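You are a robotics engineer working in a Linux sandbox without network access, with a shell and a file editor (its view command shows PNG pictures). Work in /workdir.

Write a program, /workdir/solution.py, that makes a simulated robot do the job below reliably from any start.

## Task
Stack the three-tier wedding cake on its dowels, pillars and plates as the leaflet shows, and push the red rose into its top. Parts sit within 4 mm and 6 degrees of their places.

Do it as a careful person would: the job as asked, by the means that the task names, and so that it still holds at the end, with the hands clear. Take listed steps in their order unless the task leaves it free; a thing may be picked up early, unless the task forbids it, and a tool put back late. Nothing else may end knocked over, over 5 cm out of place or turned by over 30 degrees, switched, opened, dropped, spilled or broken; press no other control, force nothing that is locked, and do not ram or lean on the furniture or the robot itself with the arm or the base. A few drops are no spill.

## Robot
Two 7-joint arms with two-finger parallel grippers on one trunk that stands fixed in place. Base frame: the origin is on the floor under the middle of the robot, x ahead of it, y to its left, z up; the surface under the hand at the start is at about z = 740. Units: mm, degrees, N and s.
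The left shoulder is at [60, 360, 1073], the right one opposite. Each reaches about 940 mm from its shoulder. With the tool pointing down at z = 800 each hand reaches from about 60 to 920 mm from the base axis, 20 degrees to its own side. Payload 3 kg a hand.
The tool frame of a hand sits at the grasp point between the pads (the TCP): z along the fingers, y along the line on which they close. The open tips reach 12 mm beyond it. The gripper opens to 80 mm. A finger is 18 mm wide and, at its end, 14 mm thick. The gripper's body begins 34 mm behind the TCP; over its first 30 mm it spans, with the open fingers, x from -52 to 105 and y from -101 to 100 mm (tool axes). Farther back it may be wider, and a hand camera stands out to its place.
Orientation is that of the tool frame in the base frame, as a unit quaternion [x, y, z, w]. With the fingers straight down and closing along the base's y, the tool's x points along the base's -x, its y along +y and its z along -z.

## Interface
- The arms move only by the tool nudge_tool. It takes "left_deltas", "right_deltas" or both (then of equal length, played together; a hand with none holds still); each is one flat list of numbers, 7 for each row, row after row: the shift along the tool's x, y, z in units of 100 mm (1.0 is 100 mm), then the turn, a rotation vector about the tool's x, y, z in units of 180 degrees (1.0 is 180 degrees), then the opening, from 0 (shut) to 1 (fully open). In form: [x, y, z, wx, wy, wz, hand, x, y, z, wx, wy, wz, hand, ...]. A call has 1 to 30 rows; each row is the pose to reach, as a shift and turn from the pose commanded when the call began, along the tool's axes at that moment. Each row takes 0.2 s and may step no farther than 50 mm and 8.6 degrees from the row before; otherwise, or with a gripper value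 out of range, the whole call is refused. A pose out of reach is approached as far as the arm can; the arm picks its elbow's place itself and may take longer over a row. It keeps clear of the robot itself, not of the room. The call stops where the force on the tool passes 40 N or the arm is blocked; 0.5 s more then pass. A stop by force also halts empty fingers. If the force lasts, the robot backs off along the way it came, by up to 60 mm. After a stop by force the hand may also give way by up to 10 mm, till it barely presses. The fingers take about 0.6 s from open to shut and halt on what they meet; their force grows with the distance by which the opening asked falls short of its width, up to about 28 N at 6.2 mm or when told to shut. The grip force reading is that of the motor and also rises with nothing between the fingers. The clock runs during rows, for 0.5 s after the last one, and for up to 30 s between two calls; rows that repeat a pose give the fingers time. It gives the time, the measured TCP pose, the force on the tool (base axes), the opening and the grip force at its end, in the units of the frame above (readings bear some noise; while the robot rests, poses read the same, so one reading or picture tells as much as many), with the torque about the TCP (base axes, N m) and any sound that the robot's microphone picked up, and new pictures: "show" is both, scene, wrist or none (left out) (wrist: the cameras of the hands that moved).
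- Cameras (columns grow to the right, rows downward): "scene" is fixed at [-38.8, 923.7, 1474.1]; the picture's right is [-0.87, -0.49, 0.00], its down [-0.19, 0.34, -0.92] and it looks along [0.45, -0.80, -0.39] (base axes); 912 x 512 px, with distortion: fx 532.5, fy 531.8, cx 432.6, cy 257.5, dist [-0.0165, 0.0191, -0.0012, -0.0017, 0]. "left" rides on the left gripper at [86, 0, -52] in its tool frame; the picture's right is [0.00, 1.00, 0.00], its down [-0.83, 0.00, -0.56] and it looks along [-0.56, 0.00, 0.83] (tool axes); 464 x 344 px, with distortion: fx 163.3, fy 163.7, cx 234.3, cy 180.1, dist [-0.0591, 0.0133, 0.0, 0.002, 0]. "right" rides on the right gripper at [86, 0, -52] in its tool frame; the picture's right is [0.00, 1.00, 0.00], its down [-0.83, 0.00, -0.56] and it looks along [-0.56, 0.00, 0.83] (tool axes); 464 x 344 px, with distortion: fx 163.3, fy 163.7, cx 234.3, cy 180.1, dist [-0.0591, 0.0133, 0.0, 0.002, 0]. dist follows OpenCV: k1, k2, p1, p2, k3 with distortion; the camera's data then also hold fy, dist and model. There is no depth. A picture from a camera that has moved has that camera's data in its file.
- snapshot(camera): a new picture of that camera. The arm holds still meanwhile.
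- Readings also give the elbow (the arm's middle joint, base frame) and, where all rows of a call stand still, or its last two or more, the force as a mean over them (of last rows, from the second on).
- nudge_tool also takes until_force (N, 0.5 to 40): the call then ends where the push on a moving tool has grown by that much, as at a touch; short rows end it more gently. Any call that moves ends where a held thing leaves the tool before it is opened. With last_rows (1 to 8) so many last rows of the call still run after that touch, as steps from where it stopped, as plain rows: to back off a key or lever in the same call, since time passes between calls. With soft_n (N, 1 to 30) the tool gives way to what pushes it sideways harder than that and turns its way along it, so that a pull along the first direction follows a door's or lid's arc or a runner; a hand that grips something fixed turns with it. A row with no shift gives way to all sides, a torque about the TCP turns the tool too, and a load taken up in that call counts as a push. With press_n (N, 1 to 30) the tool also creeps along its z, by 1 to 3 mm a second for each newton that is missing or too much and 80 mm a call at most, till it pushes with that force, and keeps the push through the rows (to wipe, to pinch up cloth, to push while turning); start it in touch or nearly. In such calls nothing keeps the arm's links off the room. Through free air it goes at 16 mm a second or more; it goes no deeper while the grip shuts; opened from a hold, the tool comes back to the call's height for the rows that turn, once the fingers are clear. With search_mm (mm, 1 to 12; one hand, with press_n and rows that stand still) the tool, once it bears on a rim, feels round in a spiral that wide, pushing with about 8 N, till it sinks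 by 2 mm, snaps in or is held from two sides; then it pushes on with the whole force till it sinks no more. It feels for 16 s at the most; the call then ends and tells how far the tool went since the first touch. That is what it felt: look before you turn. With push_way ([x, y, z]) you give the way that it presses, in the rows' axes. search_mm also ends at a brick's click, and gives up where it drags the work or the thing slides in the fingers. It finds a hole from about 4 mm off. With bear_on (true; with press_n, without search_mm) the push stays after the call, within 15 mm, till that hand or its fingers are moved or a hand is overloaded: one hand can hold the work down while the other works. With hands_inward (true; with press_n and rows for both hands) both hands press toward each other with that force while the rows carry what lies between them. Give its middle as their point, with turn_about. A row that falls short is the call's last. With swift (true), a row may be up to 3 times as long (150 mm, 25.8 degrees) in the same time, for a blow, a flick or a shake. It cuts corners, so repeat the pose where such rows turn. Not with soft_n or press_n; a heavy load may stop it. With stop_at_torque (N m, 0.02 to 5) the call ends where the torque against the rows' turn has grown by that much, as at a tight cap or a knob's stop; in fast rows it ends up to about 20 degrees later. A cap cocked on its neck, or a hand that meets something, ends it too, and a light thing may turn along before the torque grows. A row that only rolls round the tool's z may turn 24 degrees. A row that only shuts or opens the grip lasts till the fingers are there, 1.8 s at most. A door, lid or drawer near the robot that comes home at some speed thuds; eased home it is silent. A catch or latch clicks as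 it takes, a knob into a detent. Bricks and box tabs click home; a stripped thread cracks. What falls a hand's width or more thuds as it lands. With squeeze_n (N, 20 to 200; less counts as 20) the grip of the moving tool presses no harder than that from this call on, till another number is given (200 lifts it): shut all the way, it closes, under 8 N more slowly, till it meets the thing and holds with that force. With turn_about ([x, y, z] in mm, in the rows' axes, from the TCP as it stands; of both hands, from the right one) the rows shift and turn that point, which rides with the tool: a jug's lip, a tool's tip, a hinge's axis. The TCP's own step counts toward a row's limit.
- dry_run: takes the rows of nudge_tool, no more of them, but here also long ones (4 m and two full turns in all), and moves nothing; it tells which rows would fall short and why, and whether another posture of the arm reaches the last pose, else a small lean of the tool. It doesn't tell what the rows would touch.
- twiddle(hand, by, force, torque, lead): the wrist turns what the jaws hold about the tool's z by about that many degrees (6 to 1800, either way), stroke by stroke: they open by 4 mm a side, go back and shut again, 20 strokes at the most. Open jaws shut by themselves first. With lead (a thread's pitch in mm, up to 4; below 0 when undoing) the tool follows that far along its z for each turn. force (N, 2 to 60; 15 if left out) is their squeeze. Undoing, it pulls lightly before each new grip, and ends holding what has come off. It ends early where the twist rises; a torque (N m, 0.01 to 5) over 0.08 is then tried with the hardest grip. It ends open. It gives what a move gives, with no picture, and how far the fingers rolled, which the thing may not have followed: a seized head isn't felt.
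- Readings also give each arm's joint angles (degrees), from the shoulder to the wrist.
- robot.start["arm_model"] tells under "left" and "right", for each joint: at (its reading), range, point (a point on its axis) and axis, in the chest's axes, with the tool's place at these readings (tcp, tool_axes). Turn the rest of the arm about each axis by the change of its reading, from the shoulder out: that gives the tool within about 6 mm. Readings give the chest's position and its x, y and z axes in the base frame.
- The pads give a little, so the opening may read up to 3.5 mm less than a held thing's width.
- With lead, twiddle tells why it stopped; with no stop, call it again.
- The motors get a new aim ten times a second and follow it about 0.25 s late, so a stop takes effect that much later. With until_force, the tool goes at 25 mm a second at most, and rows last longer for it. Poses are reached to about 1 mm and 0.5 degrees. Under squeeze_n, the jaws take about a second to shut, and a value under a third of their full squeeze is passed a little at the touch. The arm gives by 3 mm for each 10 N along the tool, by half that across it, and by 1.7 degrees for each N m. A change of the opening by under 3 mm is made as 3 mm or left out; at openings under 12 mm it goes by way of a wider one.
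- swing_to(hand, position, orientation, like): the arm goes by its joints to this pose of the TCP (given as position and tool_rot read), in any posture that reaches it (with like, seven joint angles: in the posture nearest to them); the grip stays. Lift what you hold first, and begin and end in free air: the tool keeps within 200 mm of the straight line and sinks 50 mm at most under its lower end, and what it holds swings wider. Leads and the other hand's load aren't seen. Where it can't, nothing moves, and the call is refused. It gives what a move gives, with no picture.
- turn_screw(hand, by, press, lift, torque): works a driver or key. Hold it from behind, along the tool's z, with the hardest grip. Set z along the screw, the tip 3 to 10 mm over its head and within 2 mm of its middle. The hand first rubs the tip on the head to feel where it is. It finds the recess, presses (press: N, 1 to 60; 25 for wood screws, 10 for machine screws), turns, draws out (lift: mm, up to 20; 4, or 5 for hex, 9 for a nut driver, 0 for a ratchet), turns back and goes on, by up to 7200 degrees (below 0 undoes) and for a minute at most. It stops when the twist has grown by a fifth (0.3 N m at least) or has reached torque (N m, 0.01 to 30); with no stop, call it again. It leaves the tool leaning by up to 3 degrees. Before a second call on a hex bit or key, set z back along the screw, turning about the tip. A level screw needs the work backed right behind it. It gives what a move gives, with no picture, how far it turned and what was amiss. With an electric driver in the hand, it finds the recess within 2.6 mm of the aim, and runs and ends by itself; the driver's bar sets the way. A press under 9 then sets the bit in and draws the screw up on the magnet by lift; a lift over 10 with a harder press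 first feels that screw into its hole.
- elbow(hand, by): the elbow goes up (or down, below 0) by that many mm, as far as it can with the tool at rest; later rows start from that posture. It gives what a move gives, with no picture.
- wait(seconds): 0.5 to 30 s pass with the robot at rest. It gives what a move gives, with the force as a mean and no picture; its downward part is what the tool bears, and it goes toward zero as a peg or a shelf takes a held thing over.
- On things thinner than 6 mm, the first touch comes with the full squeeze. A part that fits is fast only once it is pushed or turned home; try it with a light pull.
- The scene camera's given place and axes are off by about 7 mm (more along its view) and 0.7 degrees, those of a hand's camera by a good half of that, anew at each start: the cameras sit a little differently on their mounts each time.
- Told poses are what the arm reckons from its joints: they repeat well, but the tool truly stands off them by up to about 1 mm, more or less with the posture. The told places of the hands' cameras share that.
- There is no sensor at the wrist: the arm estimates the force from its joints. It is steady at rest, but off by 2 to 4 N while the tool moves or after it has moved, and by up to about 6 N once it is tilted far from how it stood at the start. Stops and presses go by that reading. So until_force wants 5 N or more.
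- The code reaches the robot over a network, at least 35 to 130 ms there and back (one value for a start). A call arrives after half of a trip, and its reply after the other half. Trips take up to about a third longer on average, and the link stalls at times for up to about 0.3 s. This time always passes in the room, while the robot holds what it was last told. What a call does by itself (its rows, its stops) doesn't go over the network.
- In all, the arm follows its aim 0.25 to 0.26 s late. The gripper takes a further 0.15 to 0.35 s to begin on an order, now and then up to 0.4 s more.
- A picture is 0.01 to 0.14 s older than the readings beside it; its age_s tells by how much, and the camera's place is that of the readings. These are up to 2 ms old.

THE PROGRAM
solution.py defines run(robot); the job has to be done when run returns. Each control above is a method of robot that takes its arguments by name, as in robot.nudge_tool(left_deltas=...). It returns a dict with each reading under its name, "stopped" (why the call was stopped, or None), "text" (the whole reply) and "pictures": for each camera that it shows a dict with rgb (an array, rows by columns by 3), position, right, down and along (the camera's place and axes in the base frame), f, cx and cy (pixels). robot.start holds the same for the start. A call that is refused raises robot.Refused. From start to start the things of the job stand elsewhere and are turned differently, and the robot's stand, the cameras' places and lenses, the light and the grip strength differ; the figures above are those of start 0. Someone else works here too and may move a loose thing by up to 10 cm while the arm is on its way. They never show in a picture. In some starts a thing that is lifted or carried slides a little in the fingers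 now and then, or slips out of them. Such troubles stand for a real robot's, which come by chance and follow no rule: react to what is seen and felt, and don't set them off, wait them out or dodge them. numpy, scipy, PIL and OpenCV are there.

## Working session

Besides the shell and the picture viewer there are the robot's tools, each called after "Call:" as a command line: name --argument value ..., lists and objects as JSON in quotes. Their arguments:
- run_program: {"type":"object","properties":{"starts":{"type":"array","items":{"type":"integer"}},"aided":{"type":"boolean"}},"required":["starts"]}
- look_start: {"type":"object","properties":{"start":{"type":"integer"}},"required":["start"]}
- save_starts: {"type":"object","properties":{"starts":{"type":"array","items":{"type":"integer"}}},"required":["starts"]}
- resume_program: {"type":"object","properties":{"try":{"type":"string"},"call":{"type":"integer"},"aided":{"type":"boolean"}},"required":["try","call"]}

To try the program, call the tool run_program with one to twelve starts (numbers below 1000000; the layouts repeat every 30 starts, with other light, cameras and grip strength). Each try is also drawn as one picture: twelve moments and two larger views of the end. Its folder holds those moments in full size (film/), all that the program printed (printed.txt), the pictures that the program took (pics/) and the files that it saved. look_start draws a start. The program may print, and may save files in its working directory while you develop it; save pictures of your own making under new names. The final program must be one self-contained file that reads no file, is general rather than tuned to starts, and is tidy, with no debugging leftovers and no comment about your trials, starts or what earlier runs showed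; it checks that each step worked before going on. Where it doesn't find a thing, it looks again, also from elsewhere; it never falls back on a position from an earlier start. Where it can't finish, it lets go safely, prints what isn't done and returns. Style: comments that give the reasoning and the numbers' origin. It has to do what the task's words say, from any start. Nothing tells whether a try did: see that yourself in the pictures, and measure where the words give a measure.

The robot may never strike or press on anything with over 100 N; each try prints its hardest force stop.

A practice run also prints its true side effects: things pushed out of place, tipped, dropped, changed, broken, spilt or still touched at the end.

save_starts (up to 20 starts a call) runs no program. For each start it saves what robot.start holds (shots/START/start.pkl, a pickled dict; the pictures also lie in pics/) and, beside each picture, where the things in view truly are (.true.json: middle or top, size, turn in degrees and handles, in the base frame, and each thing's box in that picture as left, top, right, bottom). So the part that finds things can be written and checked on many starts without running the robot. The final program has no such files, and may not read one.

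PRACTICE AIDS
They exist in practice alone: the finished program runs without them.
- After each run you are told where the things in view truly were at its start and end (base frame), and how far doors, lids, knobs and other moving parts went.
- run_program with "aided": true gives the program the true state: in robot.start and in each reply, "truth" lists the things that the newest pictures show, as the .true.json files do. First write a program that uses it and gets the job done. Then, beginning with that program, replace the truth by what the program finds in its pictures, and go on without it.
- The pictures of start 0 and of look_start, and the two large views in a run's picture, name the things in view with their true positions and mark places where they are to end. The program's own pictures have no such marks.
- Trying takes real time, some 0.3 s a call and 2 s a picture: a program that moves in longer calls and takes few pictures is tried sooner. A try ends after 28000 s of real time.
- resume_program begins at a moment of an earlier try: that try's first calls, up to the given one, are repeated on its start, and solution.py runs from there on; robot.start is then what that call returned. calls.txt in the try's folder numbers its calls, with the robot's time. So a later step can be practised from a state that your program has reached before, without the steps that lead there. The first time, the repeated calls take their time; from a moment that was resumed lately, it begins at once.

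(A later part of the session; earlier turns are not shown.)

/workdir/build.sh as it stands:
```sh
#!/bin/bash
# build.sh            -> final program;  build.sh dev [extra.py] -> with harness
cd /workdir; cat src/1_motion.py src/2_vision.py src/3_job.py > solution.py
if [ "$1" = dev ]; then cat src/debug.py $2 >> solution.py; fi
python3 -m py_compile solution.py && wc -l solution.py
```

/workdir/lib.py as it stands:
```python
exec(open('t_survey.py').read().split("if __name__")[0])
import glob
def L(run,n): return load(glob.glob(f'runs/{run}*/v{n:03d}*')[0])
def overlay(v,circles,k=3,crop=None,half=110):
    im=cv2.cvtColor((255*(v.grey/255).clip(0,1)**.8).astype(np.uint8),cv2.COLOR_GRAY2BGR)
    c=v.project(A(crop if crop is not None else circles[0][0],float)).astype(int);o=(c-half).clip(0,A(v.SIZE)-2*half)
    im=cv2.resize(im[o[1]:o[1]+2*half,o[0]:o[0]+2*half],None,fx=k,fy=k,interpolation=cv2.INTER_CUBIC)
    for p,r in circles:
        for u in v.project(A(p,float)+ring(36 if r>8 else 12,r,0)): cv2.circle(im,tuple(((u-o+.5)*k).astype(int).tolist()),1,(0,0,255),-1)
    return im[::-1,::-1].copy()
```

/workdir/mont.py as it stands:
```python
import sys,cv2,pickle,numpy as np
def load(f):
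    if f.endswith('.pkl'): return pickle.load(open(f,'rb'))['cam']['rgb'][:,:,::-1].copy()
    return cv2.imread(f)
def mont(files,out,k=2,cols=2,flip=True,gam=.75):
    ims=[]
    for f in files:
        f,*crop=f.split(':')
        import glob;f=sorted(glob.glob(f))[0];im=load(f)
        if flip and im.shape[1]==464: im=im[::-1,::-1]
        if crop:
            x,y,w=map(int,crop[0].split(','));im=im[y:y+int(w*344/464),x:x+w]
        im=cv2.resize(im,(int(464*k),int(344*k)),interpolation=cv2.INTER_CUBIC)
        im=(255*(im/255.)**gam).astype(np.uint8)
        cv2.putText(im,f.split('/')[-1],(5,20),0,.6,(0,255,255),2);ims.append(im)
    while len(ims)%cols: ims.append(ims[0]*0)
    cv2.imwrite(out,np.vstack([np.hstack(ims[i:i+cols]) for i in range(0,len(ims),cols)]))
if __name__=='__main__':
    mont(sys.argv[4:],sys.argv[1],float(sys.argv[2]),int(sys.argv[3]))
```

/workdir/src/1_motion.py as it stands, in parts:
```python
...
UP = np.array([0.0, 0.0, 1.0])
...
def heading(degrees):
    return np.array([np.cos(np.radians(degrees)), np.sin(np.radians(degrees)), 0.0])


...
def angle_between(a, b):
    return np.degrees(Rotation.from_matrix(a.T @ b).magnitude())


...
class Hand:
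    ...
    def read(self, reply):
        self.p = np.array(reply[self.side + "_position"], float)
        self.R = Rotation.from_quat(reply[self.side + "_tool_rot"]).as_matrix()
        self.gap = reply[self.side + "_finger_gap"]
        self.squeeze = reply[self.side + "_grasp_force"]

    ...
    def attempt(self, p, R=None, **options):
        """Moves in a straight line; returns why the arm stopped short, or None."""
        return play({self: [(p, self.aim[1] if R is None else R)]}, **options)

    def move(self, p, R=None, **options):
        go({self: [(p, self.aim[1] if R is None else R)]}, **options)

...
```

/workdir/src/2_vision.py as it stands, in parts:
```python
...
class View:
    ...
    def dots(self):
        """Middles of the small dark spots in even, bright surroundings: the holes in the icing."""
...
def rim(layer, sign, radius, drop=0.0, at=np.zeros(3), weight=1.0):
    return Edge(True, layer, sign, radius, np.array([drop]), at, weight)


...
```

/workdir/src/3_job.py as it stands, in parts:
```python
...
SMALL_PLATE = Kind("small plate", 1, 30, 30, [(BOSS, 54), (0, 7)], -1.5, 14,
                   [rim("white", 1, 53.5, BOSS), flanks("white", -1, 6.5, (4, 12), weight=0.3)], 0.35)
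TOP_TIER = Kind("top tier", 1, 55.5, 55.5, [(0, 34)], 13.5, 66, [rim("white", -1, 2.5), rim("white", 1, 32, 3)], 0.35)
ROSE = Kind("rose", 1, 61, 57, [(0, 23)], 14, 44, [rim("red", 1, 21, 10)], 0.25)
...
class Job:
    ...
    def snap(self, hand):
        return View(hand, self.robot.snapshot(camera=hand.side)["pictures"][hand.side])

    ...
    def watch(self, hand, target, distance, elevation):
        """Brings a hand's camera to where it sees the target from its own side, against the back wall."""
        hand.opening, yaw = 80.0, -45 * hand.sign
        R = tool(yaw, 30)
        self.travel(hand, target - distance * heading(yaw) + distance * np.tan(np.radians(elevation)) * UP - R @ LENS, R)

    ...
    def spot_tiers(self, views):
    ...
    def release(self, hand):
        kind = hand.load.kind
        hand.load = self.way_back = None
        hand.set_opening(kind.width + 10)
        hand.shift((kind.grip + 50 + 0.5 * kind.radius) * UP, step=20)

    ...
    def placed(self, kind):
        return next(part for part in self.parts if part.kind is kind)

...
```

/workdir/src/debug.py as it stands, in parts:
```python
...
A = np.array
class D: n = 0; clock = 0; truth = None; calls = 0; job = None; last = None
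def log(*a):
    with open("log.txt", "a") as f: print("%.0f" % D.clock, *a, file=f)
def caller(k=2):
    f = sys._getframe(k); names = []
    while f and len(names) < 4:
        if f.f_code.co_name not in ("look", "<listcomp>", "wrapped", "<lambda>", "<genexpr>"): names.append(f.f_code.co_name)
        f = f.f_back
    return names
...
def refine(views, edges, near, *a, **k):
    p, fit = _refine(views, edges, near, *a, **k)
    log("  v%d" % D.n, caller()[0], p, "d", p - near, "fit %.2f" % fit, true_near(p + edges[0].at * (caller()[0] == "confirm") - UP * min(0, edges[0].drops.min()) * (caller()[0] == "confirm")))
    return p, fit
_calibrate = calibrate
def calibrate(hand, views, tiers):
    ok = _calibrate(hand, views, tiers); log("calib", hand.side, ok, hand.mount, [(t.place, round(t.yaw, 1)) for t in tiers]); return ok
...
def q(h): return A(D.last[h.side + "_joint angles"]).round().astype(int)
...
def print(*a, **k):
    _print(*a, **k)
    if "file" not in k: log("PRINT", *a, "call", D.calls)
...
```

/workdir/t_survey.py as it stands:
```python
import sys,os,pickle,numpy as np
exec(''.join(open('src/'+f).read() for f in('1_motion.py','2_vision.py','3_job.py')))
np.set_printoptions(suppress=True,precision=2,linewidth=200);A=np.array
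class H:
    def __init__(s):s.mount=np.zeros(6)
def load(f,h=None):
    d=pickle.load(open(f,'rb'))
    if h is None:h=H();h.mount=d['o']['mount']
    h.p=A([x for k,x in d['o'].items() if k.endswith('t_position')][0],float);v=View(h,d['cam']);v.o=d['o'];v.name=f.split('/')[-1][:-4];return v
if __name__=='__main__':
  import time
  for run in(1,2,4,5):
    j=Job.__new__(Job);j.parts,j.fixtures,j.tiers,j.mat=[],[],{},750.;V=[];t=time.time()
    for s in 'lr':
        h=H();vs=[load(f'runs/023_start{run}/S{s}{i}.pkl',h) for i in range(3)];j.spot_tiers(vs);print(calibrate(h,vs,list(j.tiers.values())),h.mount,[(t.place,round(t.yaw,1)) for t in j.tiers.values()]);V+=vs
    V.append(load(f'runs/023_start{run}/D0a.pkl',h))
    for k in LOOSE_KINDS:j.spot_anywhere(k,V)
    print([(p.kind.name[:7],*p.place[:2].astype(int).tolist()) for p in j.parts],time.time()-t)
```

View /workdir/v/a.png

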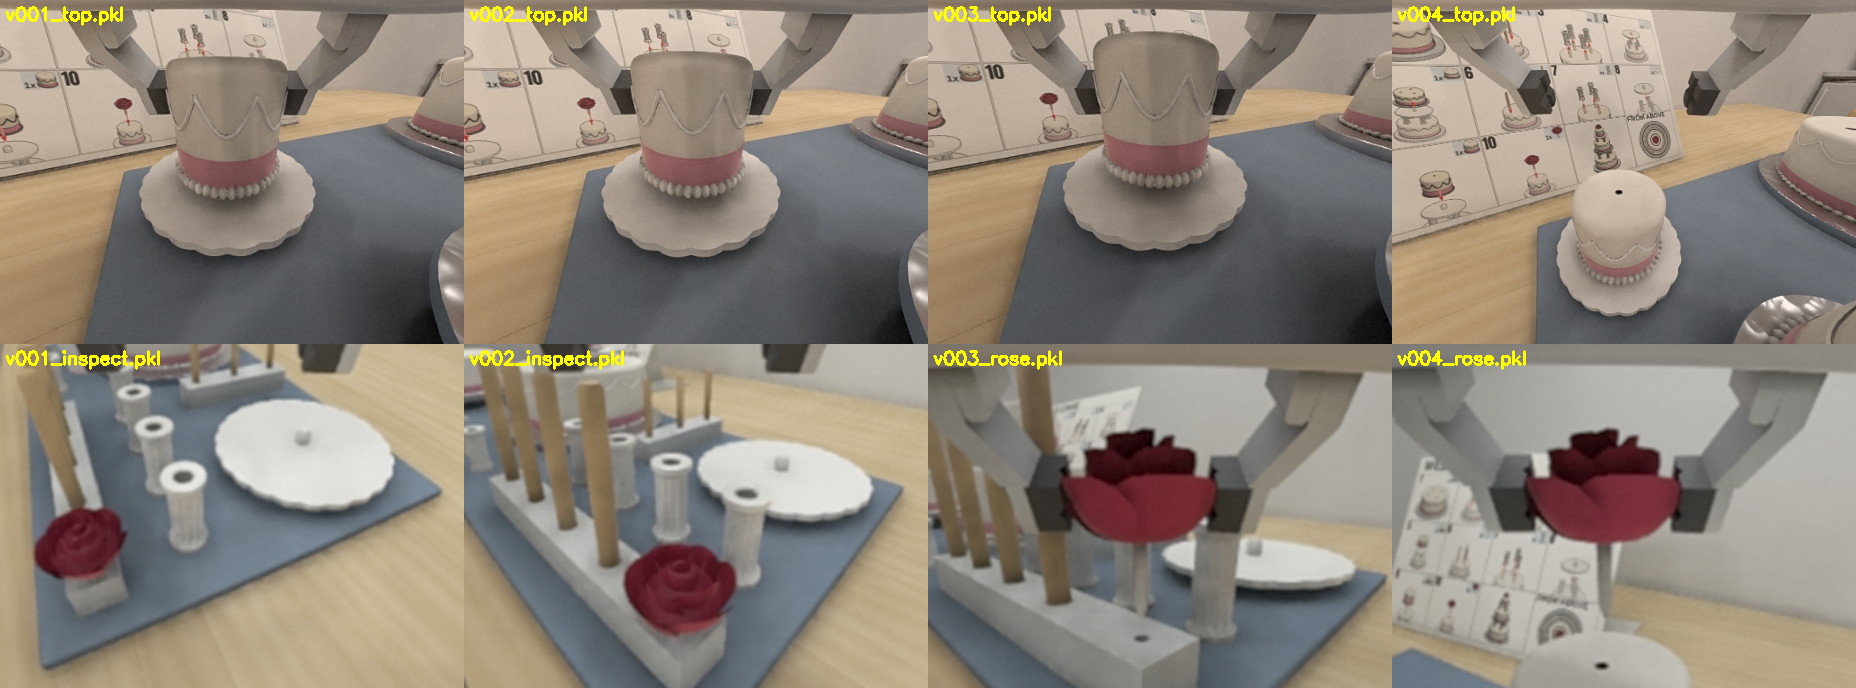

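```bash
cd /workdir; python3 - <<'E'
exec(open('lib.py').read())
v=L('029',3);print(v.tcp,v.dots(),refine([v],[rim("white",-1,2.5)],[630,-313,778],8))
v=L('029',4);print(v.tcp,refine([v],TOP_TIER.edges[:1],[794,50,913.3],8))
sets=[[L('029',1),L('029',2)]]
for run in(2,4,5):
    j=Job.__new__(Job);j.parts,j.fixtures,j.tiers,j.mat=[],[],{},750.
    h=H();vs=[load(f'runs/023_start{run}/Sr{i}.pkl',h) for i in range(3)];j.spot_tiers(vs);calibrate(h,vs,list(j.tiers.values()))
    sets.append([load(f'runs/023_start{run}/D3{k}.pkl',h) for k in 'ab']);sets.append([vs[0],load(f'runs/023_start{run}/L3a.pkl',h)])
for r,d in((21,10),(22,14),(23,14),(23,16),(24,16),(23,18)):
    print(r,d,*[np.r_[(x:=refine(V,[rim("red",1,r,d)],[630,-313,811],8))[0][:2],x[1]] for V in sets])
cv2.imwrite('v/a.png',np.hstack([overlay(V[-1],[([630,-313,795],23)],half=60,k=4) for V in sets[:4]]))
E
python3 - <<'E'
s=open('/workdir/src/debug.py').read()
s=s.replace("_calibrate = calibrate",'''_send = send
def send(paths, **k):
    r = _send(paths, **k)
    if r and "fell short" in r:
        log("  SHORT", caller()[:4], [(h.p, h.p - p[-1][0], round(angle_between(h.R, p[-1][1]), 1), q(h)) for h, p in paths.items()], D.last["text"][:300].split("clock")[0])
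    return r
_calibrate = calibrate''')
open('/workdir/src/debug.py','w').write(s)
E
cat > x3.py <<'E'
STATE = pickle.load(open('/workdir/runs/027_start8/state_p.pkl', 'rb'))
def CUSTOM(job):
    def rose():
        t = job.placed(TOP_TIER); t.place = A([794, 50, 913.3]); job.parts.remove(job.placed(SMALL_PLATE))
        h = job.right; h.opening = 0; h.load = job.placed(ROSE); w = job.left
        try: job.watch(w, t.place + 15 * UP, 260, 12)
        except Setback: job.watch(w, t.place + 15 * UP, 300, 12)
        job.snap(w)
        h.move(A([794, 50, 960]) - 2 * heading(30))
        for i in range(26):
            s = h.attempt(h.aim[0] - (1.5 if i < 6 or i > 9 else 3) * UP, step=1.5, hold=2); lag = h.p[2] - h.aim[0][2]; log("z", h.aim[0][2].round(1), "lag %.1f" % lag, A(D.last.get("right_mean force", 0)), h.gap, h.squeeze)
            if i in (2, 9): job.snap(w)
            if s or lag > 5: break
        job.snap(w); job.snap(h); job.release(h); job.snap(h); job.snap(w); job.park = lambda h: None
    return [("rose", rose)]
E
./build.sh dev x3.py
```

```text
[ 629.  -315.9  826.9] [] (array([ 626.5, -318.5,  778. ]), np.float32(0.99284333))
[794.   50.2 974.5] (array([792.15,  49.65, 913.3 ]), np.float32(0.9999881))
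21 10 [ 629.   -315.65    0.71] [ 629.65 -315.2     0.5 ] [ 629.65 -313.7     0.49] [ 630.   -315.45    0.37] [ 630.15 -313.85    0.53] [ 629.65 -315.5     0.37] [ 630.5  -313.55    0.33]
22 14 [ 630.65 -313.5     0.76] [ 630.65 -314.      0.98] [ 629.8 -314.     0.9] [ 631.3  -313.85    0.94] [ 630.15 -314.15    0.78] [ 630.85 -314.15    0.9 ] [ 631.   -314.5     0.75]
23 14 [ 631.15 -313.5     0.94] [ 631.   -313.85    0.99] [ 630.5  -313.85    1.  ] [ 631.65 -313.85    0.99] [ 630.85 -313.65    0.99] [ 631.15 -314.2     0.99] [ 630.5  -313.85    0.99]
23 16 [ 631.3  -312.15    0.81] [ 631.85 -314.      0.99] [ 630.5  -313.15    0.99] [ 632.35 -313.85    0.97] [ 630.85 -313.55    0.86] [ 632.15 -314.15    0.93] [ 630.65 -313.95    0.86]
24 16 [ 631.8  -312.15    0.97] [ 632.15 -313.7     0.98] [ 630.85 -313.15    0.99] [ 632.65 -313.85    0.99] [ 631.35 -312.65    1.  ] [ 632.15 -314.35    0.99] [ 631. -313.    1.]
23 18 [ 630.35 -310.65    0.47] [ 632.85 -314.      0.95] [ 630.65 -315.15    0.54] [ 632.85 -313.15    0.75] [ 631.15 -315.45    0.36] [ 632.5  -313.2     0.66] [ 630.8  -315.45    0.35]
1106 solution.py
```

Call:
resume_program --try "029_start8" --call 106

```text
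start 8: the program ran to its end; ended at 221 s after 39 calls; force stops 0; side effects: none; picture: runs/030_start8/film.png
truly, at the start (base frame, mm): bottom cake tier middle [795.0, 50.0, 796.0], turned -90.0 degrees; long cake dowel middle [630.0, -115.0, 814.0], turned -90.0 degrees; long cake pillar middle [697.0, -115.0, 780.0], turned -90.0 degrees; long cake dowel middle [630.0, -163.0, 814.0], turned -90.0 degrees; long cake pillar middle [697.0, -177.0, 780.0], turned -90.0 degrees; long cake dowel middle [630.0, -211.0, 814.0], turned -90.0 degrees; long cake pillar middle [697.0, -239.0, 780.0], turned -90.0 degrees; long cake dowel middle [630.0, -259.0, 814.0], turned -90.0 degrees; long cake pillar middle [697.0, -301.0, 780.0], turned -90.0 degrees; large separator plate middle [830.0, -255.0, 765.0], turned -90.0 degrees; middle cake tier middle [700.0, 320.0, 808.0], turned -90.0 degrees; short cake dowel middle [780.0, -115.0, 797.0], turned -90.0 degrees; short cake pillar middle [630.0, 110.0, 772.0], turned -90.0 degrees; short cake dowel middle [830.0, -115.0, 797.0], turned -90.0 degrees; short cake pillar middle [630.0, 50.0, 772.0], turned -90.0 degrees; short cake dowel middle [880.0, -115.0, 797.0], turned -90.0 degrees
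truly, at the end (base frame, mm): bottom cake tier middle [795.0, 50.0, 796.0], turned -90.0 degrees; long cake dowel middle [630.0, -115.0, 814.0], turned -90.0 degrees; long cake pillar middle [697.0, -115.0, 780.0], turned -90.0 degrees; long cake dowel middle [630.0, -163.0, 814.0], turned -90.0 degrees; long cake pillar middle [697.0, -177.0, 780.0], turned -90.0 degrees; long cake dowel middle [630.0, -211.0, 814.0], turned -90.0 degrees; long cake pillar middle [697.0, -239.0, 780.0], turned -90.0 degrees; long cake dowel middle [630.0, -259.0, 814.0], turned -90.0 degrees; long cake pillar middle [697.0, -301.0, 780.0], turned -90.0 degrees; large separator plate middle [830.0, -255.0, 765.0], turned -90.0 degrees; middle cake tier middle [700.0, 320.0, 808.0], turned -90.0 degrees; short cake dowel middle [780.0, -115.0, 797.0], turned -90.0 degrees; short cake pillar middle [630.0, 110.0, 772.0], turned -90.0 degrees; short cake dowel middle [830.0, -115.0, 797.0], turned -90.0 degrees; short cake pillar middle [630.0, 50.0, 772.0], turned -90.0 degrees; short cake dowel middle [880.0, -115.0, 797.0], turned -90.0 degrees
Done: rose
```

```bash
cd /workdir; R=$(ls -d runs/*_start8 | tail -1); cat $R/log.txt | cut -c1-420; cp v/a.png v/b.png; python3 mont.py v/a.png 1.0 4 "$R/v001*:160,50,140" "$R/v002*:160,50,140" "$R/v003*:160,50,140" "$R/v004*:160,50,140" "$R/v005*:120,20,232" "$R/v006*:120,100,232" "$R/v007*:160,50,140" v/b.png
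```

```text
181   SHORT ['play', 'go', 'travel', 'watch'] [(array([ 671.5,  173.5, 1080.3]), array([-9.7, 10.7, 98.8]), np.float64(2.7), array([ 34,   6, -19, 119,  28,  33, -47]))] 
185 z 958.5 lag 0.3 [ 0.   0.6 -1.2] 43.2 35.4
186 z 957.0 lag 0.1 [ 0.3  0.4 -0. ] 43.2 34.8
188 z 955.5 lag 0.4 [-0.2  0.3 -0.3] 43.2 34.7
189 z 954.0 lag -0.1 [-0.1 -0.7 -0.2] 43.2 34.8
190 z 952.5 lag 0.2 [-0.  -0.7 -0.1] 43.2 34.9
192 z 951.0 lag -0.2 [-1.4  0.1  0.4] 43.2 35.3
193 z 948.0 lag 0.3 [-1.3  0.1 -0.1] 43.2 35.2
194 z 945.0 lag -0.2 [-1.1  0.1 -0.4] 43.2 34.7
196 z 942.0 lag 0.6 [-0.3 -0.7 -0.8] 43.2 35.2
197 z 939.0 lag 0.4 [ 0.6 -1.6 -1. ] 43.2 34.9
198 z 937.5 lag 0.0 [ 0.6 -2.2 -0.7] 43.2 34.7
200 z 936.0 lag 0.8 [ 0.3 -2.7 -0.1] 43.2 34.6
201 z 934.5 lag 0.7 [-0.1 -2.3  1.1] 43.2 35.2
202 z 933.0 lag -0.1 [-0.7 -1.9  0.8] 43.2 34.9
203 z 931.5 lag 0.9 [-0.  -1.6  1.1] 43.2 35.3
205 z 930.0 lag 0.5 [ 0.1 -1.2  1.6] 43.2 35.1
206 z 928.5 lag 0.6 [-0.5 -1.4  2.4] 43.2 35.0
207 z 927.0 lag 1.3 [-1.1 -1.8  2.3] 43.2 34.5
208 z 925.5 lag 1.9 [-0.5 -1.8  2.7] 43.2 35.3
209 z 924.0 lag 2.3 [-0.8 -2.3  4. ] 43.2 35.1
211 z 922.5 lag 2.2 [-0.6 -1.   3.2] 43.2 35.2
212 z 921.0 lag 2.4 [-2.3 -1.4  4. ] 43.2 34.9
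213 z 919.5 lag 4.0 [-1.7 -1.5  6.1] 43.2 35.0
214 z 918.0 lag 4.1 [-1.4 -0.1  6.5] 43.2 34.8
216 z 916.5 lag 3.4 [-1.7 -0.9  8.2] 43.2 35.7
217 z 915.0 lag 3.8 [-2.9 -3.2  7.6] 43.2 34.9
221 PRINT Done: rose call 82
221 end cpu 1 calls 82 pics 7
```

View /workdir/v/a.png

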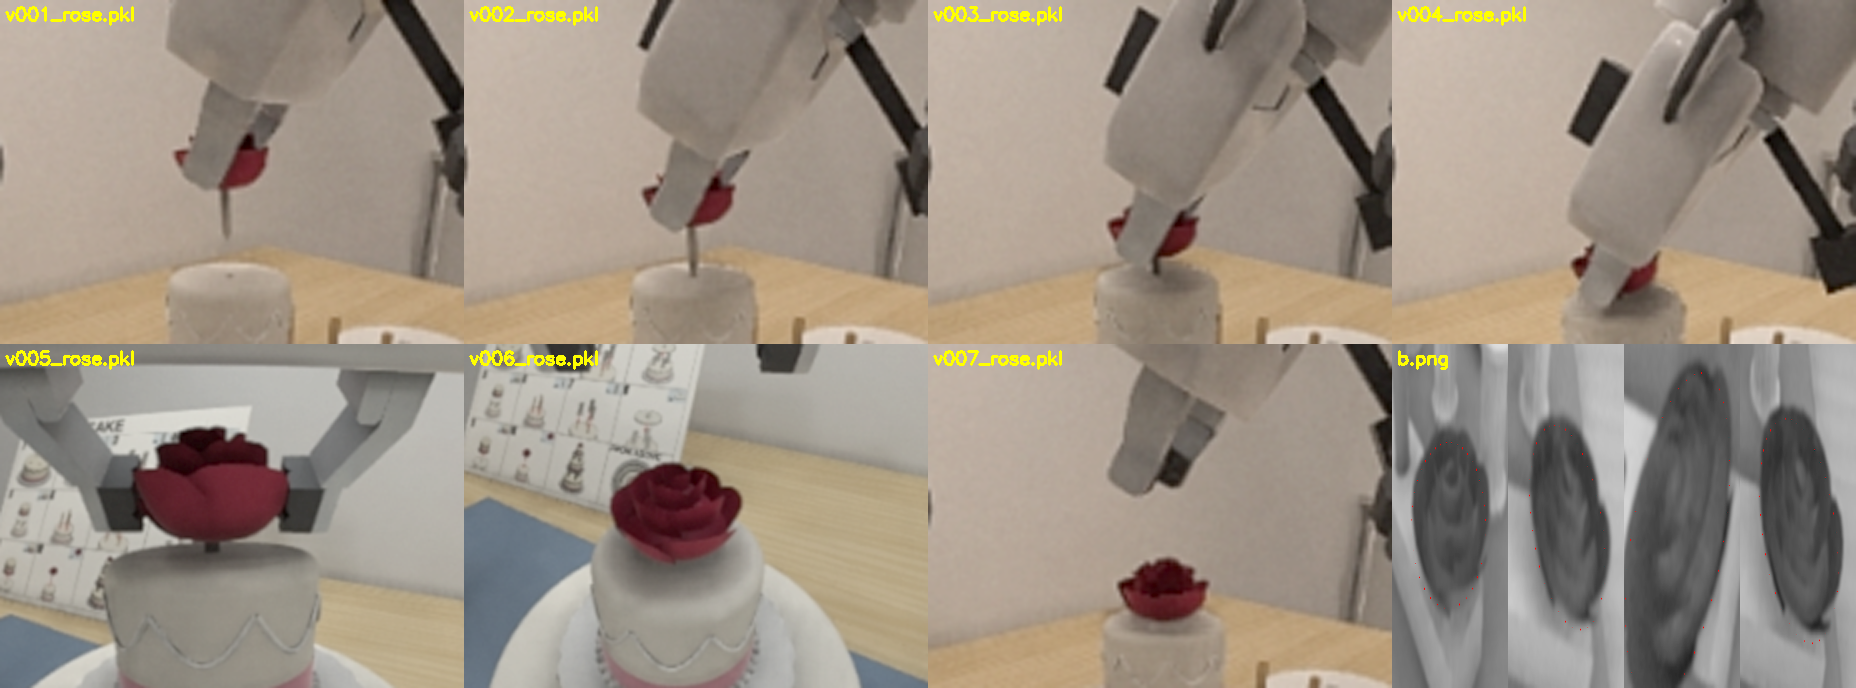

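```bash
cd /workdir && ls && cat build.sh && wc -l src/* && cat src/1_motion.py
```

```text
__pycache__
build.sh
fake.py
kinds.py
lib.py
mont.py
old
pe.py
pics
runs
shots
solution.py
src
start0
t_pad.py
t_prof.py
t_ref.py
t_survey.py
v
x1.py
x2.py
x3.py
#!/bin/bash
# build.sh            -> final program;  build.sh dev [extra.py] -> with harness
cd /workdir; cat src/1_motion.py src/2_vision.py src/3_job.py > solution.py
if [ "$1" = dev ]; then cat src/debug.py $2 >> solution.py; fi
python3 -m py_compile solution.py && wc -l solution.py
  232 src/1_motion.py
  196 src/2_vision.py
  561 src/3_job.py
  153 src/a_motion.py
   11 src/dbg.py
  102 src/debug.py
  166 src/m2.py
  115 src/v2.py
 1536 total
"""Stacks the three-tier wedding cake as the leaflet shows and pushes the rose into its top.

The hand cameras first survey the table and calibrate themselves on the holes in the tiers. Each
part is then looked at from two sides, carried over the stack and felt into its place, and a picture
confirms that it stands there. The middle tier is too wide for a gripper and too soft to be pressed,
so both hands lift it by its board. Units are mm, degrees and N, in the base frame.
"""
from collections import namedtuple
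from itertools import permutations

import cv2
import numpy as np
from scipy.ndimage import map_coordinates
from scipy.optimize import least_squares
from scipy.spatial.transform import Rotation

UP = np.array([0.0, 0.0, 1.0])


class Setback(Exception):
    """Something went wrong that a new attempt at the same step may put right."""


class GiveUp(Exception):
    """Going on would only do damage."""


# ------------------------------------------------------------------------------------- geometry

def turn(axis, degrees):
    return Rotation.from_rotvec(np.radians(degrees) * np.asarray(axis, float)).as_matrix()


def heading(degrees):
    return np.array([np.cos(np.radians(degrees)), np.sin(np.radians(degrees)), 0.0])


def bearing(v):
    return np.degrees(np.arctan2(v[1], v[0]))


def wrap(degrees, period=360.0):
    return (degrees + period / 2) % period - period / 2


def apart(a, b):
    """Distance as seen from above."""
    return np.hypot(a[..., 0] - b[0], a[..., 1] - b[1])


def lifted(p, z):
    return np.array([p[0], p[1], z], float)


def ring(count, radius, yaw):
    return np.array([radius * heading(yaw + 360 * i / count) for i in range(count)])


def tool(yaw, lean, roll=0.0):
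    """Fingers pointing down, tipped forward by lean towards yaw. Unrolled, the camera is behind them."""
    return turn(UP, yaw) @ turn([0, -1, 0], lean) @ np.diag([-1.0, 1.0, -1.0]) @ turn(UP, roll)


def angle_between(a, b):
    return np.degrees(Rotation.from_matrix(a.T @ b).magnitude())


def between(a, b, count):
    """Even steps from pose a (left out) to pose b."""
    spin = Rotation.from_matrix(a[1].T @ b[1]).as_rotvec()
    return [(a[0] + s * (b[0] - a[0]), a[1] @ Rotation.from_rotvec(s * spin).as_matrix())
            for s in np.arange(1, count + 1) / count]


def block(*spans):
    """Points on the faces of a box, at most 12 mm apart so that no dowel fits between them."""
    axes = [np.linspace(a, b, 2 + int(abs(b - a) / 12)) for a, b in spans]
    points = np.stack(np.meshgrid(*axes, indexing="ij"), -1).reshape(-1, 3)
    return points[((points == points.min(0)) | (points == points.max(0))).any(1)]


def clearance(points, posts):
    """Least distance from points to upright cylinders, given as x, y, top and radius."""
    posts = np.reshape(posts, (-1, 4))
    beside = np.hypot(points[:, :1] - posts[:, 0], points[:, 1:2] - posts[:, 1]) - posts[:, 3]
    above = points[:, 2:] - posts[:, 2]
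    inside = np.minimum(np.maximum(beside, above), 0)
    return (np.hypot(np.maximum(beside, 0), np.maximum(above, 0)) + inside).min(initial=1000)


# ------------------------------------------------------------------------------------------ arms

# The camera's place on the gripper and the gripper's shape, in tool axes: palm, flange and camera.
LENS = np.array([86.0, 0.0, -52.0])
BODY = np.vstack([block((-20, 20), (-101, 101), (-82, -34)),
                  block((-52, 52), (-52, 52), (-160, -85))[::2],
                  block((-52, 20), (-52, 52), (-85, -46))[::2],
                  block((-10, 12), (-30, 30), (-25, 0)) @ turn([0, -1, 0], 34).T + LENS])
# The farthest that the wrist gets from the shoulder, a little short of the stretched arm.
REACH = 712.0


class Hand:
    def __init__(self, robot, side):
        self.robot, self.side = robot, side
        self.sign = 1 if side == "left" else -1
        self.shoulder = np.array([60.0, 360.0 * self.sign, 1073.0])
        self.opening = 80.0
        self.mount = np.zeros(6)  # the camera's shift and turn on its mount, in its own axes
        self.load = None  # the part between the fingers
        self.read(robot.start)
        self.aim = self.p, self.R  # the commanded pose, from which rows count

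    def read(self, reply):
        self.p = np.array(reply[self.side + "_position"], float)
        self.R = Rotation.from_quat(reply[self.side + "_tool_rot"]).as_matrix()
        self.gap = reply[self.side + "_finger_gap"]
        self.squeeze = reply[self.side + "_grasp_force"]

    def rows(self, poses):
        p0, R0 = self.aim
        rows = [[*R0.T @ (p - p0) / 100, *Rotation.from_matrix(R0.T @ R).as_rotvec() / np.pi, self.opening / 80]
                for p, R in poses]
        return np.ravel(rows).tolist()

    def attempt(self, p, R=None, **options):
        """Moves in a straight line; returns why the arm stopped short, or None."""
        return play({self: [(p, self.aim[1] if R is None else R)]}, **options)

    def move(self, p, R=None, **options):
        go({self: [(p, self.aim[1] if R is None else R)]}, **options)

    def shift(self, by, **options):
        self.move(self.aim[0] + by, **options)

    def settle(self):
        """In free air, takes out what the arm stands off its aim."""
        p, R = self.aim
        if np.linalg.norm(self.p - p) > 0.5 or angle_between(self.R, R) > 0.3:
            self.aim = self.p, self.R
            self.move(p, R)

    def set_opening(self, mm):
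        self.opening = min(mm, 80.0)
        self.attempt(self.aim[0], hold=3)

    def roll(self, degrees):
        """Rows that only roll may be 24 degrees long, and a half turn needs its direction given."""
        p, R = self.aim
        count = int(np.ceil(abs(degrees) / 22.5))
        for part in np.array_split(np.arange(1, count + 1), int(np.ceil(count / 4))):
            if send({self: [(p, R @ turn(UP, degrees * i / count)) for i in part]}):
                raise Setback("the %s wrist does not turn that far" % self.side)

    def natural_yaw(self, p):
        return bearing(p - self.shoulder)

    def wrist(self, p, R):
        """By the arm's model the last joint is 207 mm behind the TCP and the wrist 88 mm off its axis."""
        z = R[:, 2]
        flange = p - 207 * z
        back = self.shoulder - flange
        back -= (back @ z) * z
        return flange + 88 * back / np.linalg.norm(back)

    def spare_reach(self, p, R):
        return REACH - np.linalg.norm(self.wrist(p, R) - self.shoulder)

    def fingers(self, p, R, gap):
        """Points on the fingers, which bow outward towards the palm."""
        pieces = [block((-9, 9), (s * (gap / 2 + inner), s * (gap / 2 + outer)), z) for s in (-1, 1)
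                  for inner, outer, z in ((0, 14, (-8, 12)), (8, 24, (-18, -8)), (14, 36, (-34, -18)))]
        return np.vstack(pieces) @ R.T + p

    def room(self, p, R, posts):
        """Clearance of the gripper's body, the wrist and the forearm, the last two as balls of 65 mm."""
        wrist = self.wrist(p, R)
        across = np.cross(R[:, 2], wrist - p)
        arm = [wrist + d * across / np.linalg.norm(across) for d in (-50, 0, 50)]
        arm += [wrist + s * (self.shoulder + 250 * UP - wrist) for s in (0.1, 0.2, 0.3)]
        return min(clearance(BODY @ R.T + p, posts), clearance(np.array(arm), posts) - 65)

    def room_to_pass(self, p, R, posts):
        """Clearance of all that moves with the hand: body, fingers and the underside of its load."""
        points = [self.fingers(p, R, max(self.gap, self.opening))]
        if self.load:
            kind = self.load.kind
            points += [p - (kind.length - kind.grip) * UP + ring(12, share * kind.radius, 0) for share in (0.5, 1)]
        return min(self.room(p, R, posts), clearance(np.vstack(points), posts))


def send(paths, **options):
    """One call of nudge_tool; returns why it ended short of its last row, or None."""
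    rows = {hand.side + "_deltas": hand.rows(path) for hand, path in paths.items()}
    reply = next(iter(paths)).robot.nudge_tool(**rows, **options)
    stopped = reply["stopped"]
    for hand, path in paths.items():
        hand.read(reply)
        hand.aim = path[-1]
        # A row out of reach ends the call without a stop; contact alone bends the arm by less.
        if np.linalg.norm(hand.p - hand.aim[0]) > 6 or angle_between(hand.R, hand.aim[1]) > 2.5:
            stopped = stopped or "the %s arm fell short" % hand.side
    if stopped:
        for hand in paths:
            hand.aim = hand.p, hand.R
    return stopped


def play(routes, step=45.0, hold=1, **options):
    """Takes one or both hands through their poses in step, in rows of that many mm and 7.5 degrees."""
    paths = {hand: [hand.aim] for hand in routes}
    for ends in zip(*routes.values()):
        legs = [(path[-1], end) for path, end in zip(paths.values(), ends)]
        count = max(max(np.linalg.norm(b[0] - a[0]) / step, angle_between(a[1], b[1]) / 7.5) for a, b in legs)
        for path, (a, b) in zip(paths.values(), legs):
            if count > 1e-3:
                path += between(a, b, int(np.ceil(count - 1e-3)))
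            # The arm follows a row late, so it rests at each pose lest it cut the corner.
            path += [b] * hold
    for first in range(1, len(path), 30):
        stopped = send({hand: path[first:first + 30] for hand, path in paths.items()}, **options)
        if stopped:
            return stopped
    return None


def go(routes, **options):
    stopped = play(routes, **options)
    if stopped:
        raise Setback(stopped)
```

```bash
cd /workdir && cat src/2_vision.py
```

```text
# -------------------------------------------------------------------------------------- pictures

# The camera's axes on the gripper, and the outline of a black finger pad as it shows to the camera
# at full opening, both in tool axes.
LENS_AXES = turn([0, -1, 0], 34.21) @ turn(UP, 90)
PAD = np.array([[-9.5, 44.0, -4.6], [-9.5, 48.8, -4.6], [9.5, 48.8, -4.6], [9.5, 48.8, 9.1], [9.5, 44.0, 9.1]])


class View:
    """A hand camera's picture, freed of distortion and enlarged so that its middle keeps its detail."""

    FOCAL, SIZE = 230.0, (720, 560)

    def __init__(self, hand, shot):
        self.hand = hand
        self.axes = np.array([shot["right"], shot["down"], shot["along"]], float).T
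        self.tcp, self.tool = hand.p, self.axes @ LENS_AXES.T
        self.middle = np.array(self.SIZE) / 2
        lens = np.array([[shot["f"], 0, shot["cx"]], [0, shot["fy"], shot["cy"]], [0, 0, 1]])
        ideal = np.array([[self.FOCAL, 0, self.middle[0]], [0, self.FOCAL, self.middle[1]], [0, 0, 1]])
        maps = cv2.initUndistortRectifyMap(lens, np.array(shot["dist"], float), None, ideal, self.SIZE, cv2.CV_32FC1)
        rgb = cv2.remap(shot["rgb"].astype(np.float32), *maps, cv2.INTER_CUBIC, borderValue=[np.nan] * 3)
        rgb = cv2.GaussianBlur(np.maximum(rgb, 0), (0, 0), 0.8)
        self.grey = np.nan_to_num(rgb.mean(2))
        # Steps in the logarithms of the colours depend neither on the light's strength nor on its cast.
        # "wood" sets the dowels off from the blue mat, from white icing and from the paler table.
        r, g, b = np.moveaxis(np.log(rgb + 15), 2, 0).copy()
        self.layers = {"white": (r + g + 2 * b) / 4, "wood": r - b - 0.5 * g, "warm": r - b, "red": r - g}

    def pose(self, mount=None):
        mount = self.hand.mount if mount is None else mount
        place = self.tcp + self.tool @ LENS + self.axes @ mount[:3]
        return place, self.axes @ Rotation.from_rotvec(np.radians(mount[3:])).as_matrix()

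    def project(self, points, mount=None):
        place, axes = self.pose(mount)
        local = (points - place) @ axes
        return local[..., :2] * (self.FOCAL / np.maximum(local[..., 2:], 1)) + self.middle

    def at_height(self, pixels, z):
        place, axes = self.pose()
        rays = np.c_[(pixels - self.middle) / self.FOCAL, np.ones(len(pixels))] @ axes.T
        far = (z - place[2]) / rays[:, 2:]
        return (place + rays * far)[far[:, 0] > 0]

    def sample(self, layer, x, y, z):
        """The layer's values at points given in the camera's axes; NaN outside the picture."""
        scale = self.FOCAL / np.maximum(z, 1)
        columns, rows = x * scale + self.SIZE[0] / 2, y * scale + self.SIZE[1] / 2
        return cv2.remap(self.layers[layer], columns, rows, cv2.INTER_LINEAR, borderValue=np.nan)

    def dots(self):
        """Middles of the small dark spots in even, bright surroundings: the holes in the icing."""
        grey = self.grey
        around = cv2.morphologyEx(grey, cv2.MORPH_CLOSE, cv2.getStructuringElement(cv2.MORPH_ELLIPSE, (45, 45)))
        _, labels, boxes, _ = cv2.connectedComponentsWithStats((grey < 0.55 * around).astype(np.uint8))
        found = []
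        for label, (x, y, w, h, area) in enumerate(boxes):
            if not (8 < area < 1500 and 6 <= x < self.SIZE[0] - w - 6 and 6 <= y < self.SIZE[1] - h - 6):
                continue
            box = np.s_[y - 6:y + h + 6, x - 6:x + w + 6]
            away = cv2.distanceTransform((labels[box] != label).astype(np.uint8), cv2.DIST_L2, 3)
            icing = grey[box][(away > 3) & (away < 6)]
            if icing.std() < 0.08 * icing.mean() and grey[box][away == 0].min() < 0.4 * np.median(icing):
                # The weights are capped so that a hole's lit wall counts as much as its black depth.
                weight = np.clip(0.9 - grey[box] / np.median(icing), 0, 0.55) * (away <= 3)
                found.append([np.average(axis, weights=weight) for axis in np.mgrid[box][::-1]])
        return np.array(found).reshape(-1, 2)


# All the parts are round and stand upright, so each is known by a few edges: level circles and the
# two flanks of a cylinder. Across an edge the layer rises inward (sign 1) or falls (sign -1).
# Drops count down from the part's top, and "at" is the offset from its axis.
Edge = namedtuple("Edge", "is_rim layer sign radius drops at weight")


def rim(layer, sign, radius, drop=0.0, at=np.zeros(3), weight=1.0):
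    return Edge(True, layer, sign, radius, np.array([drop]), at, weight)


def flanks(layer, sign, radius, drops, at=np.zeros(3), weight=1.0):
    return Edge(False, layer, sign, radius, np.linspace(*drops, 12), at, weight)


def support(view, edges, places, blur=2.0, strong=0.25):
    """How well the picture shows these edges with the part's top at each of the places, up to 1.

    The layer is compared blur mm inside and outside each edge; a step of "strong" counts nearly in
    full. Opposite points must agree, so that the border of something bigger counts for little.
    """
    if len(places) > 2000:
        return np.concatenate([support(view, edges, half, blur, strong) for half in np.array_split(places, 2)])
    place, axes = view.pose()

    def local(vectors):
        """In the camera's axes, with the three coordinates first."""
        return (vectors @ axes).T.astype(np.float32, order="C")

    total, tops = 0.0, local(places - place)[:, None]
    for edge in edges:
        axis = tops + local(edge.at - edge.drops[:, None] * UP)[..., None]
        pixel = np.linalg.norm(axis, axis=0) / view.FOCAL
        span = np.minimum(np.maximum(blur, 1.7 * pixel), 0.9 * float(edge.radius))
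        if edge.is_rim:
            count = 8 if edge.radius < 20 else 20
            out, radius = local(ring(2 * count, 1, 0)[:count])[..., None], float(edge.radius)
        else:
            # The flanks lie across the line of sight, and a little wider than the radius from close by.
            out = local(np.cross(places + edge.at - place, UP))[:, None]
            far = np.maximum(np.linalg.norm(out, axis=0), 1.5 * edge.radius)
            out, radius = out / far, edge.radius / np.sqrt(1 - (edge.radius / far) ** 2)
        steps = [view.sample(edge.layer, *axis + (radius - span) * way) - view.sample(edge.layer, *axis + (radius + span) * way)
                 for way in (out, -out)]
        a, b = np.tanh(np.nan_to_num(steps) * (edge.sign / strong))
        total = total + edge.weight * ((a + b) / 2 - abs(a - b) / 4).mean(0)
    return total / sum(edge.weight for edge in edges)


def grid(middle, halves, step):
    axes = [step * np.arange(-round(half / step), round(half / step) + 1) for half in halves]
    return np.stack(np.meshgrid(*axes, indexing="ij"), -1).reshape(-1, len(halves)) + middle


def refine(views, edges, near, within=6.0, height=0.0):
    """The best place within so many mm, also up and down by "height", and its support in the last view."""
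    best = np.array(near, float)
    for half, step, blur, strong in ((within, 1.0, 2.0, 0.25), (2.0, 0.5, 0.0, 0.6), (0.45, 0.15, 0.0, 0.6)):
        places = grid(best, (half, half, min(half, height)), step)
        best = places[np.argmax(sum(support(view, edges, places, blur, strong) for view in views))]
    return best, support(views[-1], edges, best[None])[0]


def hole_pattern(view, holes, z):
    """Middle and turn of a tier whose top is at z, if three of its holes show; else None."""
    points = view.at_height(view.dots(), z)
    half = np.pi / holes.count
    for a, b in permutations(points, 2):
        if abs(apart(a, b) - 2 * holes.ring * np.sin(half)) < 6:
            middle = (a + b) / 2 + holes.ring * np.cos(half) * heading(bearing(b - a) + 90)
            yaw = bearing(a - middle)
            if sum(apart(points, middle + at).min() < 6 for at in ring(holes.count, holes.ring, yaw)) >= 3:
                return middle, yaw
    return None


def pad_marks(views, within):
    """Where the two pads show, within so many pixels of where they should. Averaging blurs all else."""
    grey = np.log(20 + np.mean([view.grey for view in views], 0))
    view, marks = views[0], []
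    shifts = grid(0, (within, within), within / 50)[:, None]
    for side in (-1, 1):
        corners = view.tcp + PAD * [1, side, 1] @ view.tool.T
        seen, contrast = view.project(corners), 0
        for a, b in zip(seen, seen[1:]):
            out = np.array([a[1] - b[1], b[0] - a[0]]) / np.linalg.norm(b - a)
            out *= 1.2 * np.sign(out @ (a - seen.mean(0)))
            along = shifts + np.linspace(a, b, 8)[1:-1]
            outside, inside = (map_coordinates(grey, (along + step).T[::-1], order=1) for step in (out, -out))
            contrast += np.sqrt(np.linalg.norm(b - a)) * (outside - inside).mean(0)
        marks.append((view, corners.mean(0), view.project(corners.mean(0)) + shifts[np.argmax(contrast), 0]))
    return marks


def calibrate(hand, views, tiers):
    """Fits the camera's seat on its mount, and the tiers' places, to the pads and holes in the views.

    The told seat is off by some 4 mm and 0.4 degrees, which is more than a dowel's hole forgives.
    The pads tie the camera to the fingers, and the holes, seen from several sides, tie it to the
    table. Returns whether enough holes were seen and all agree.
    """
    def holes(poses):
        return np.vstack([pose[:3] + ring(tier.kind.holes.count, tier.kind.holes.ring, pose[3])
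                          for tier, pose in zip(tiers, poses.reshape(-1, 4))])

    def errors(x):
        places = holes(x[6:])
        pixels = [view.project(places[i], x[:6]) - dot for view, i, dot in seen]
        pixels += [view.project(place, x[:6]) - mark for view, place, mark in marks]
        # Each term is divided by its likely size; a dot's middle is good to 0.3 pixels.
        return np.r_[np.ravel(pixels) / 0.3, x[:3] / 2.5, x[3:6] / 0.4, (x[6:] - guess) / 30]

    guess = np.ravel([[*tier.place, tier.yaw] for tier in tiers])
    x = np.r_[hand.mount, guess]
    dots = [view.dots() for view in views]
    # 26 pixels are 11 mm at the pads. The second round starts from the first one's result.
    for within in (26, 4):
        marks = pad_marks(views, within)
        seen = [(view, i, dot) for view, some in zip(views, dots) for i, pixel in enumerate(view.project(holes(x[6:])))
                for dot in some if np.linalg.norm(dot - pixel) < within]
        fit = least_squares(errors, x, loss="soft_l1")
        x, hand.mount = fit.x, fit.x[:6]
    for tier, pose in zip(tiers, x[6:].reshape(-1, 4)):
        tier.place, tier.yaw = pose[:3], pose[3]
    return len(seen) >= 7 and np.abs(fit.fun[:2 * len(seen) + 4]).mean() < 1.5
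```

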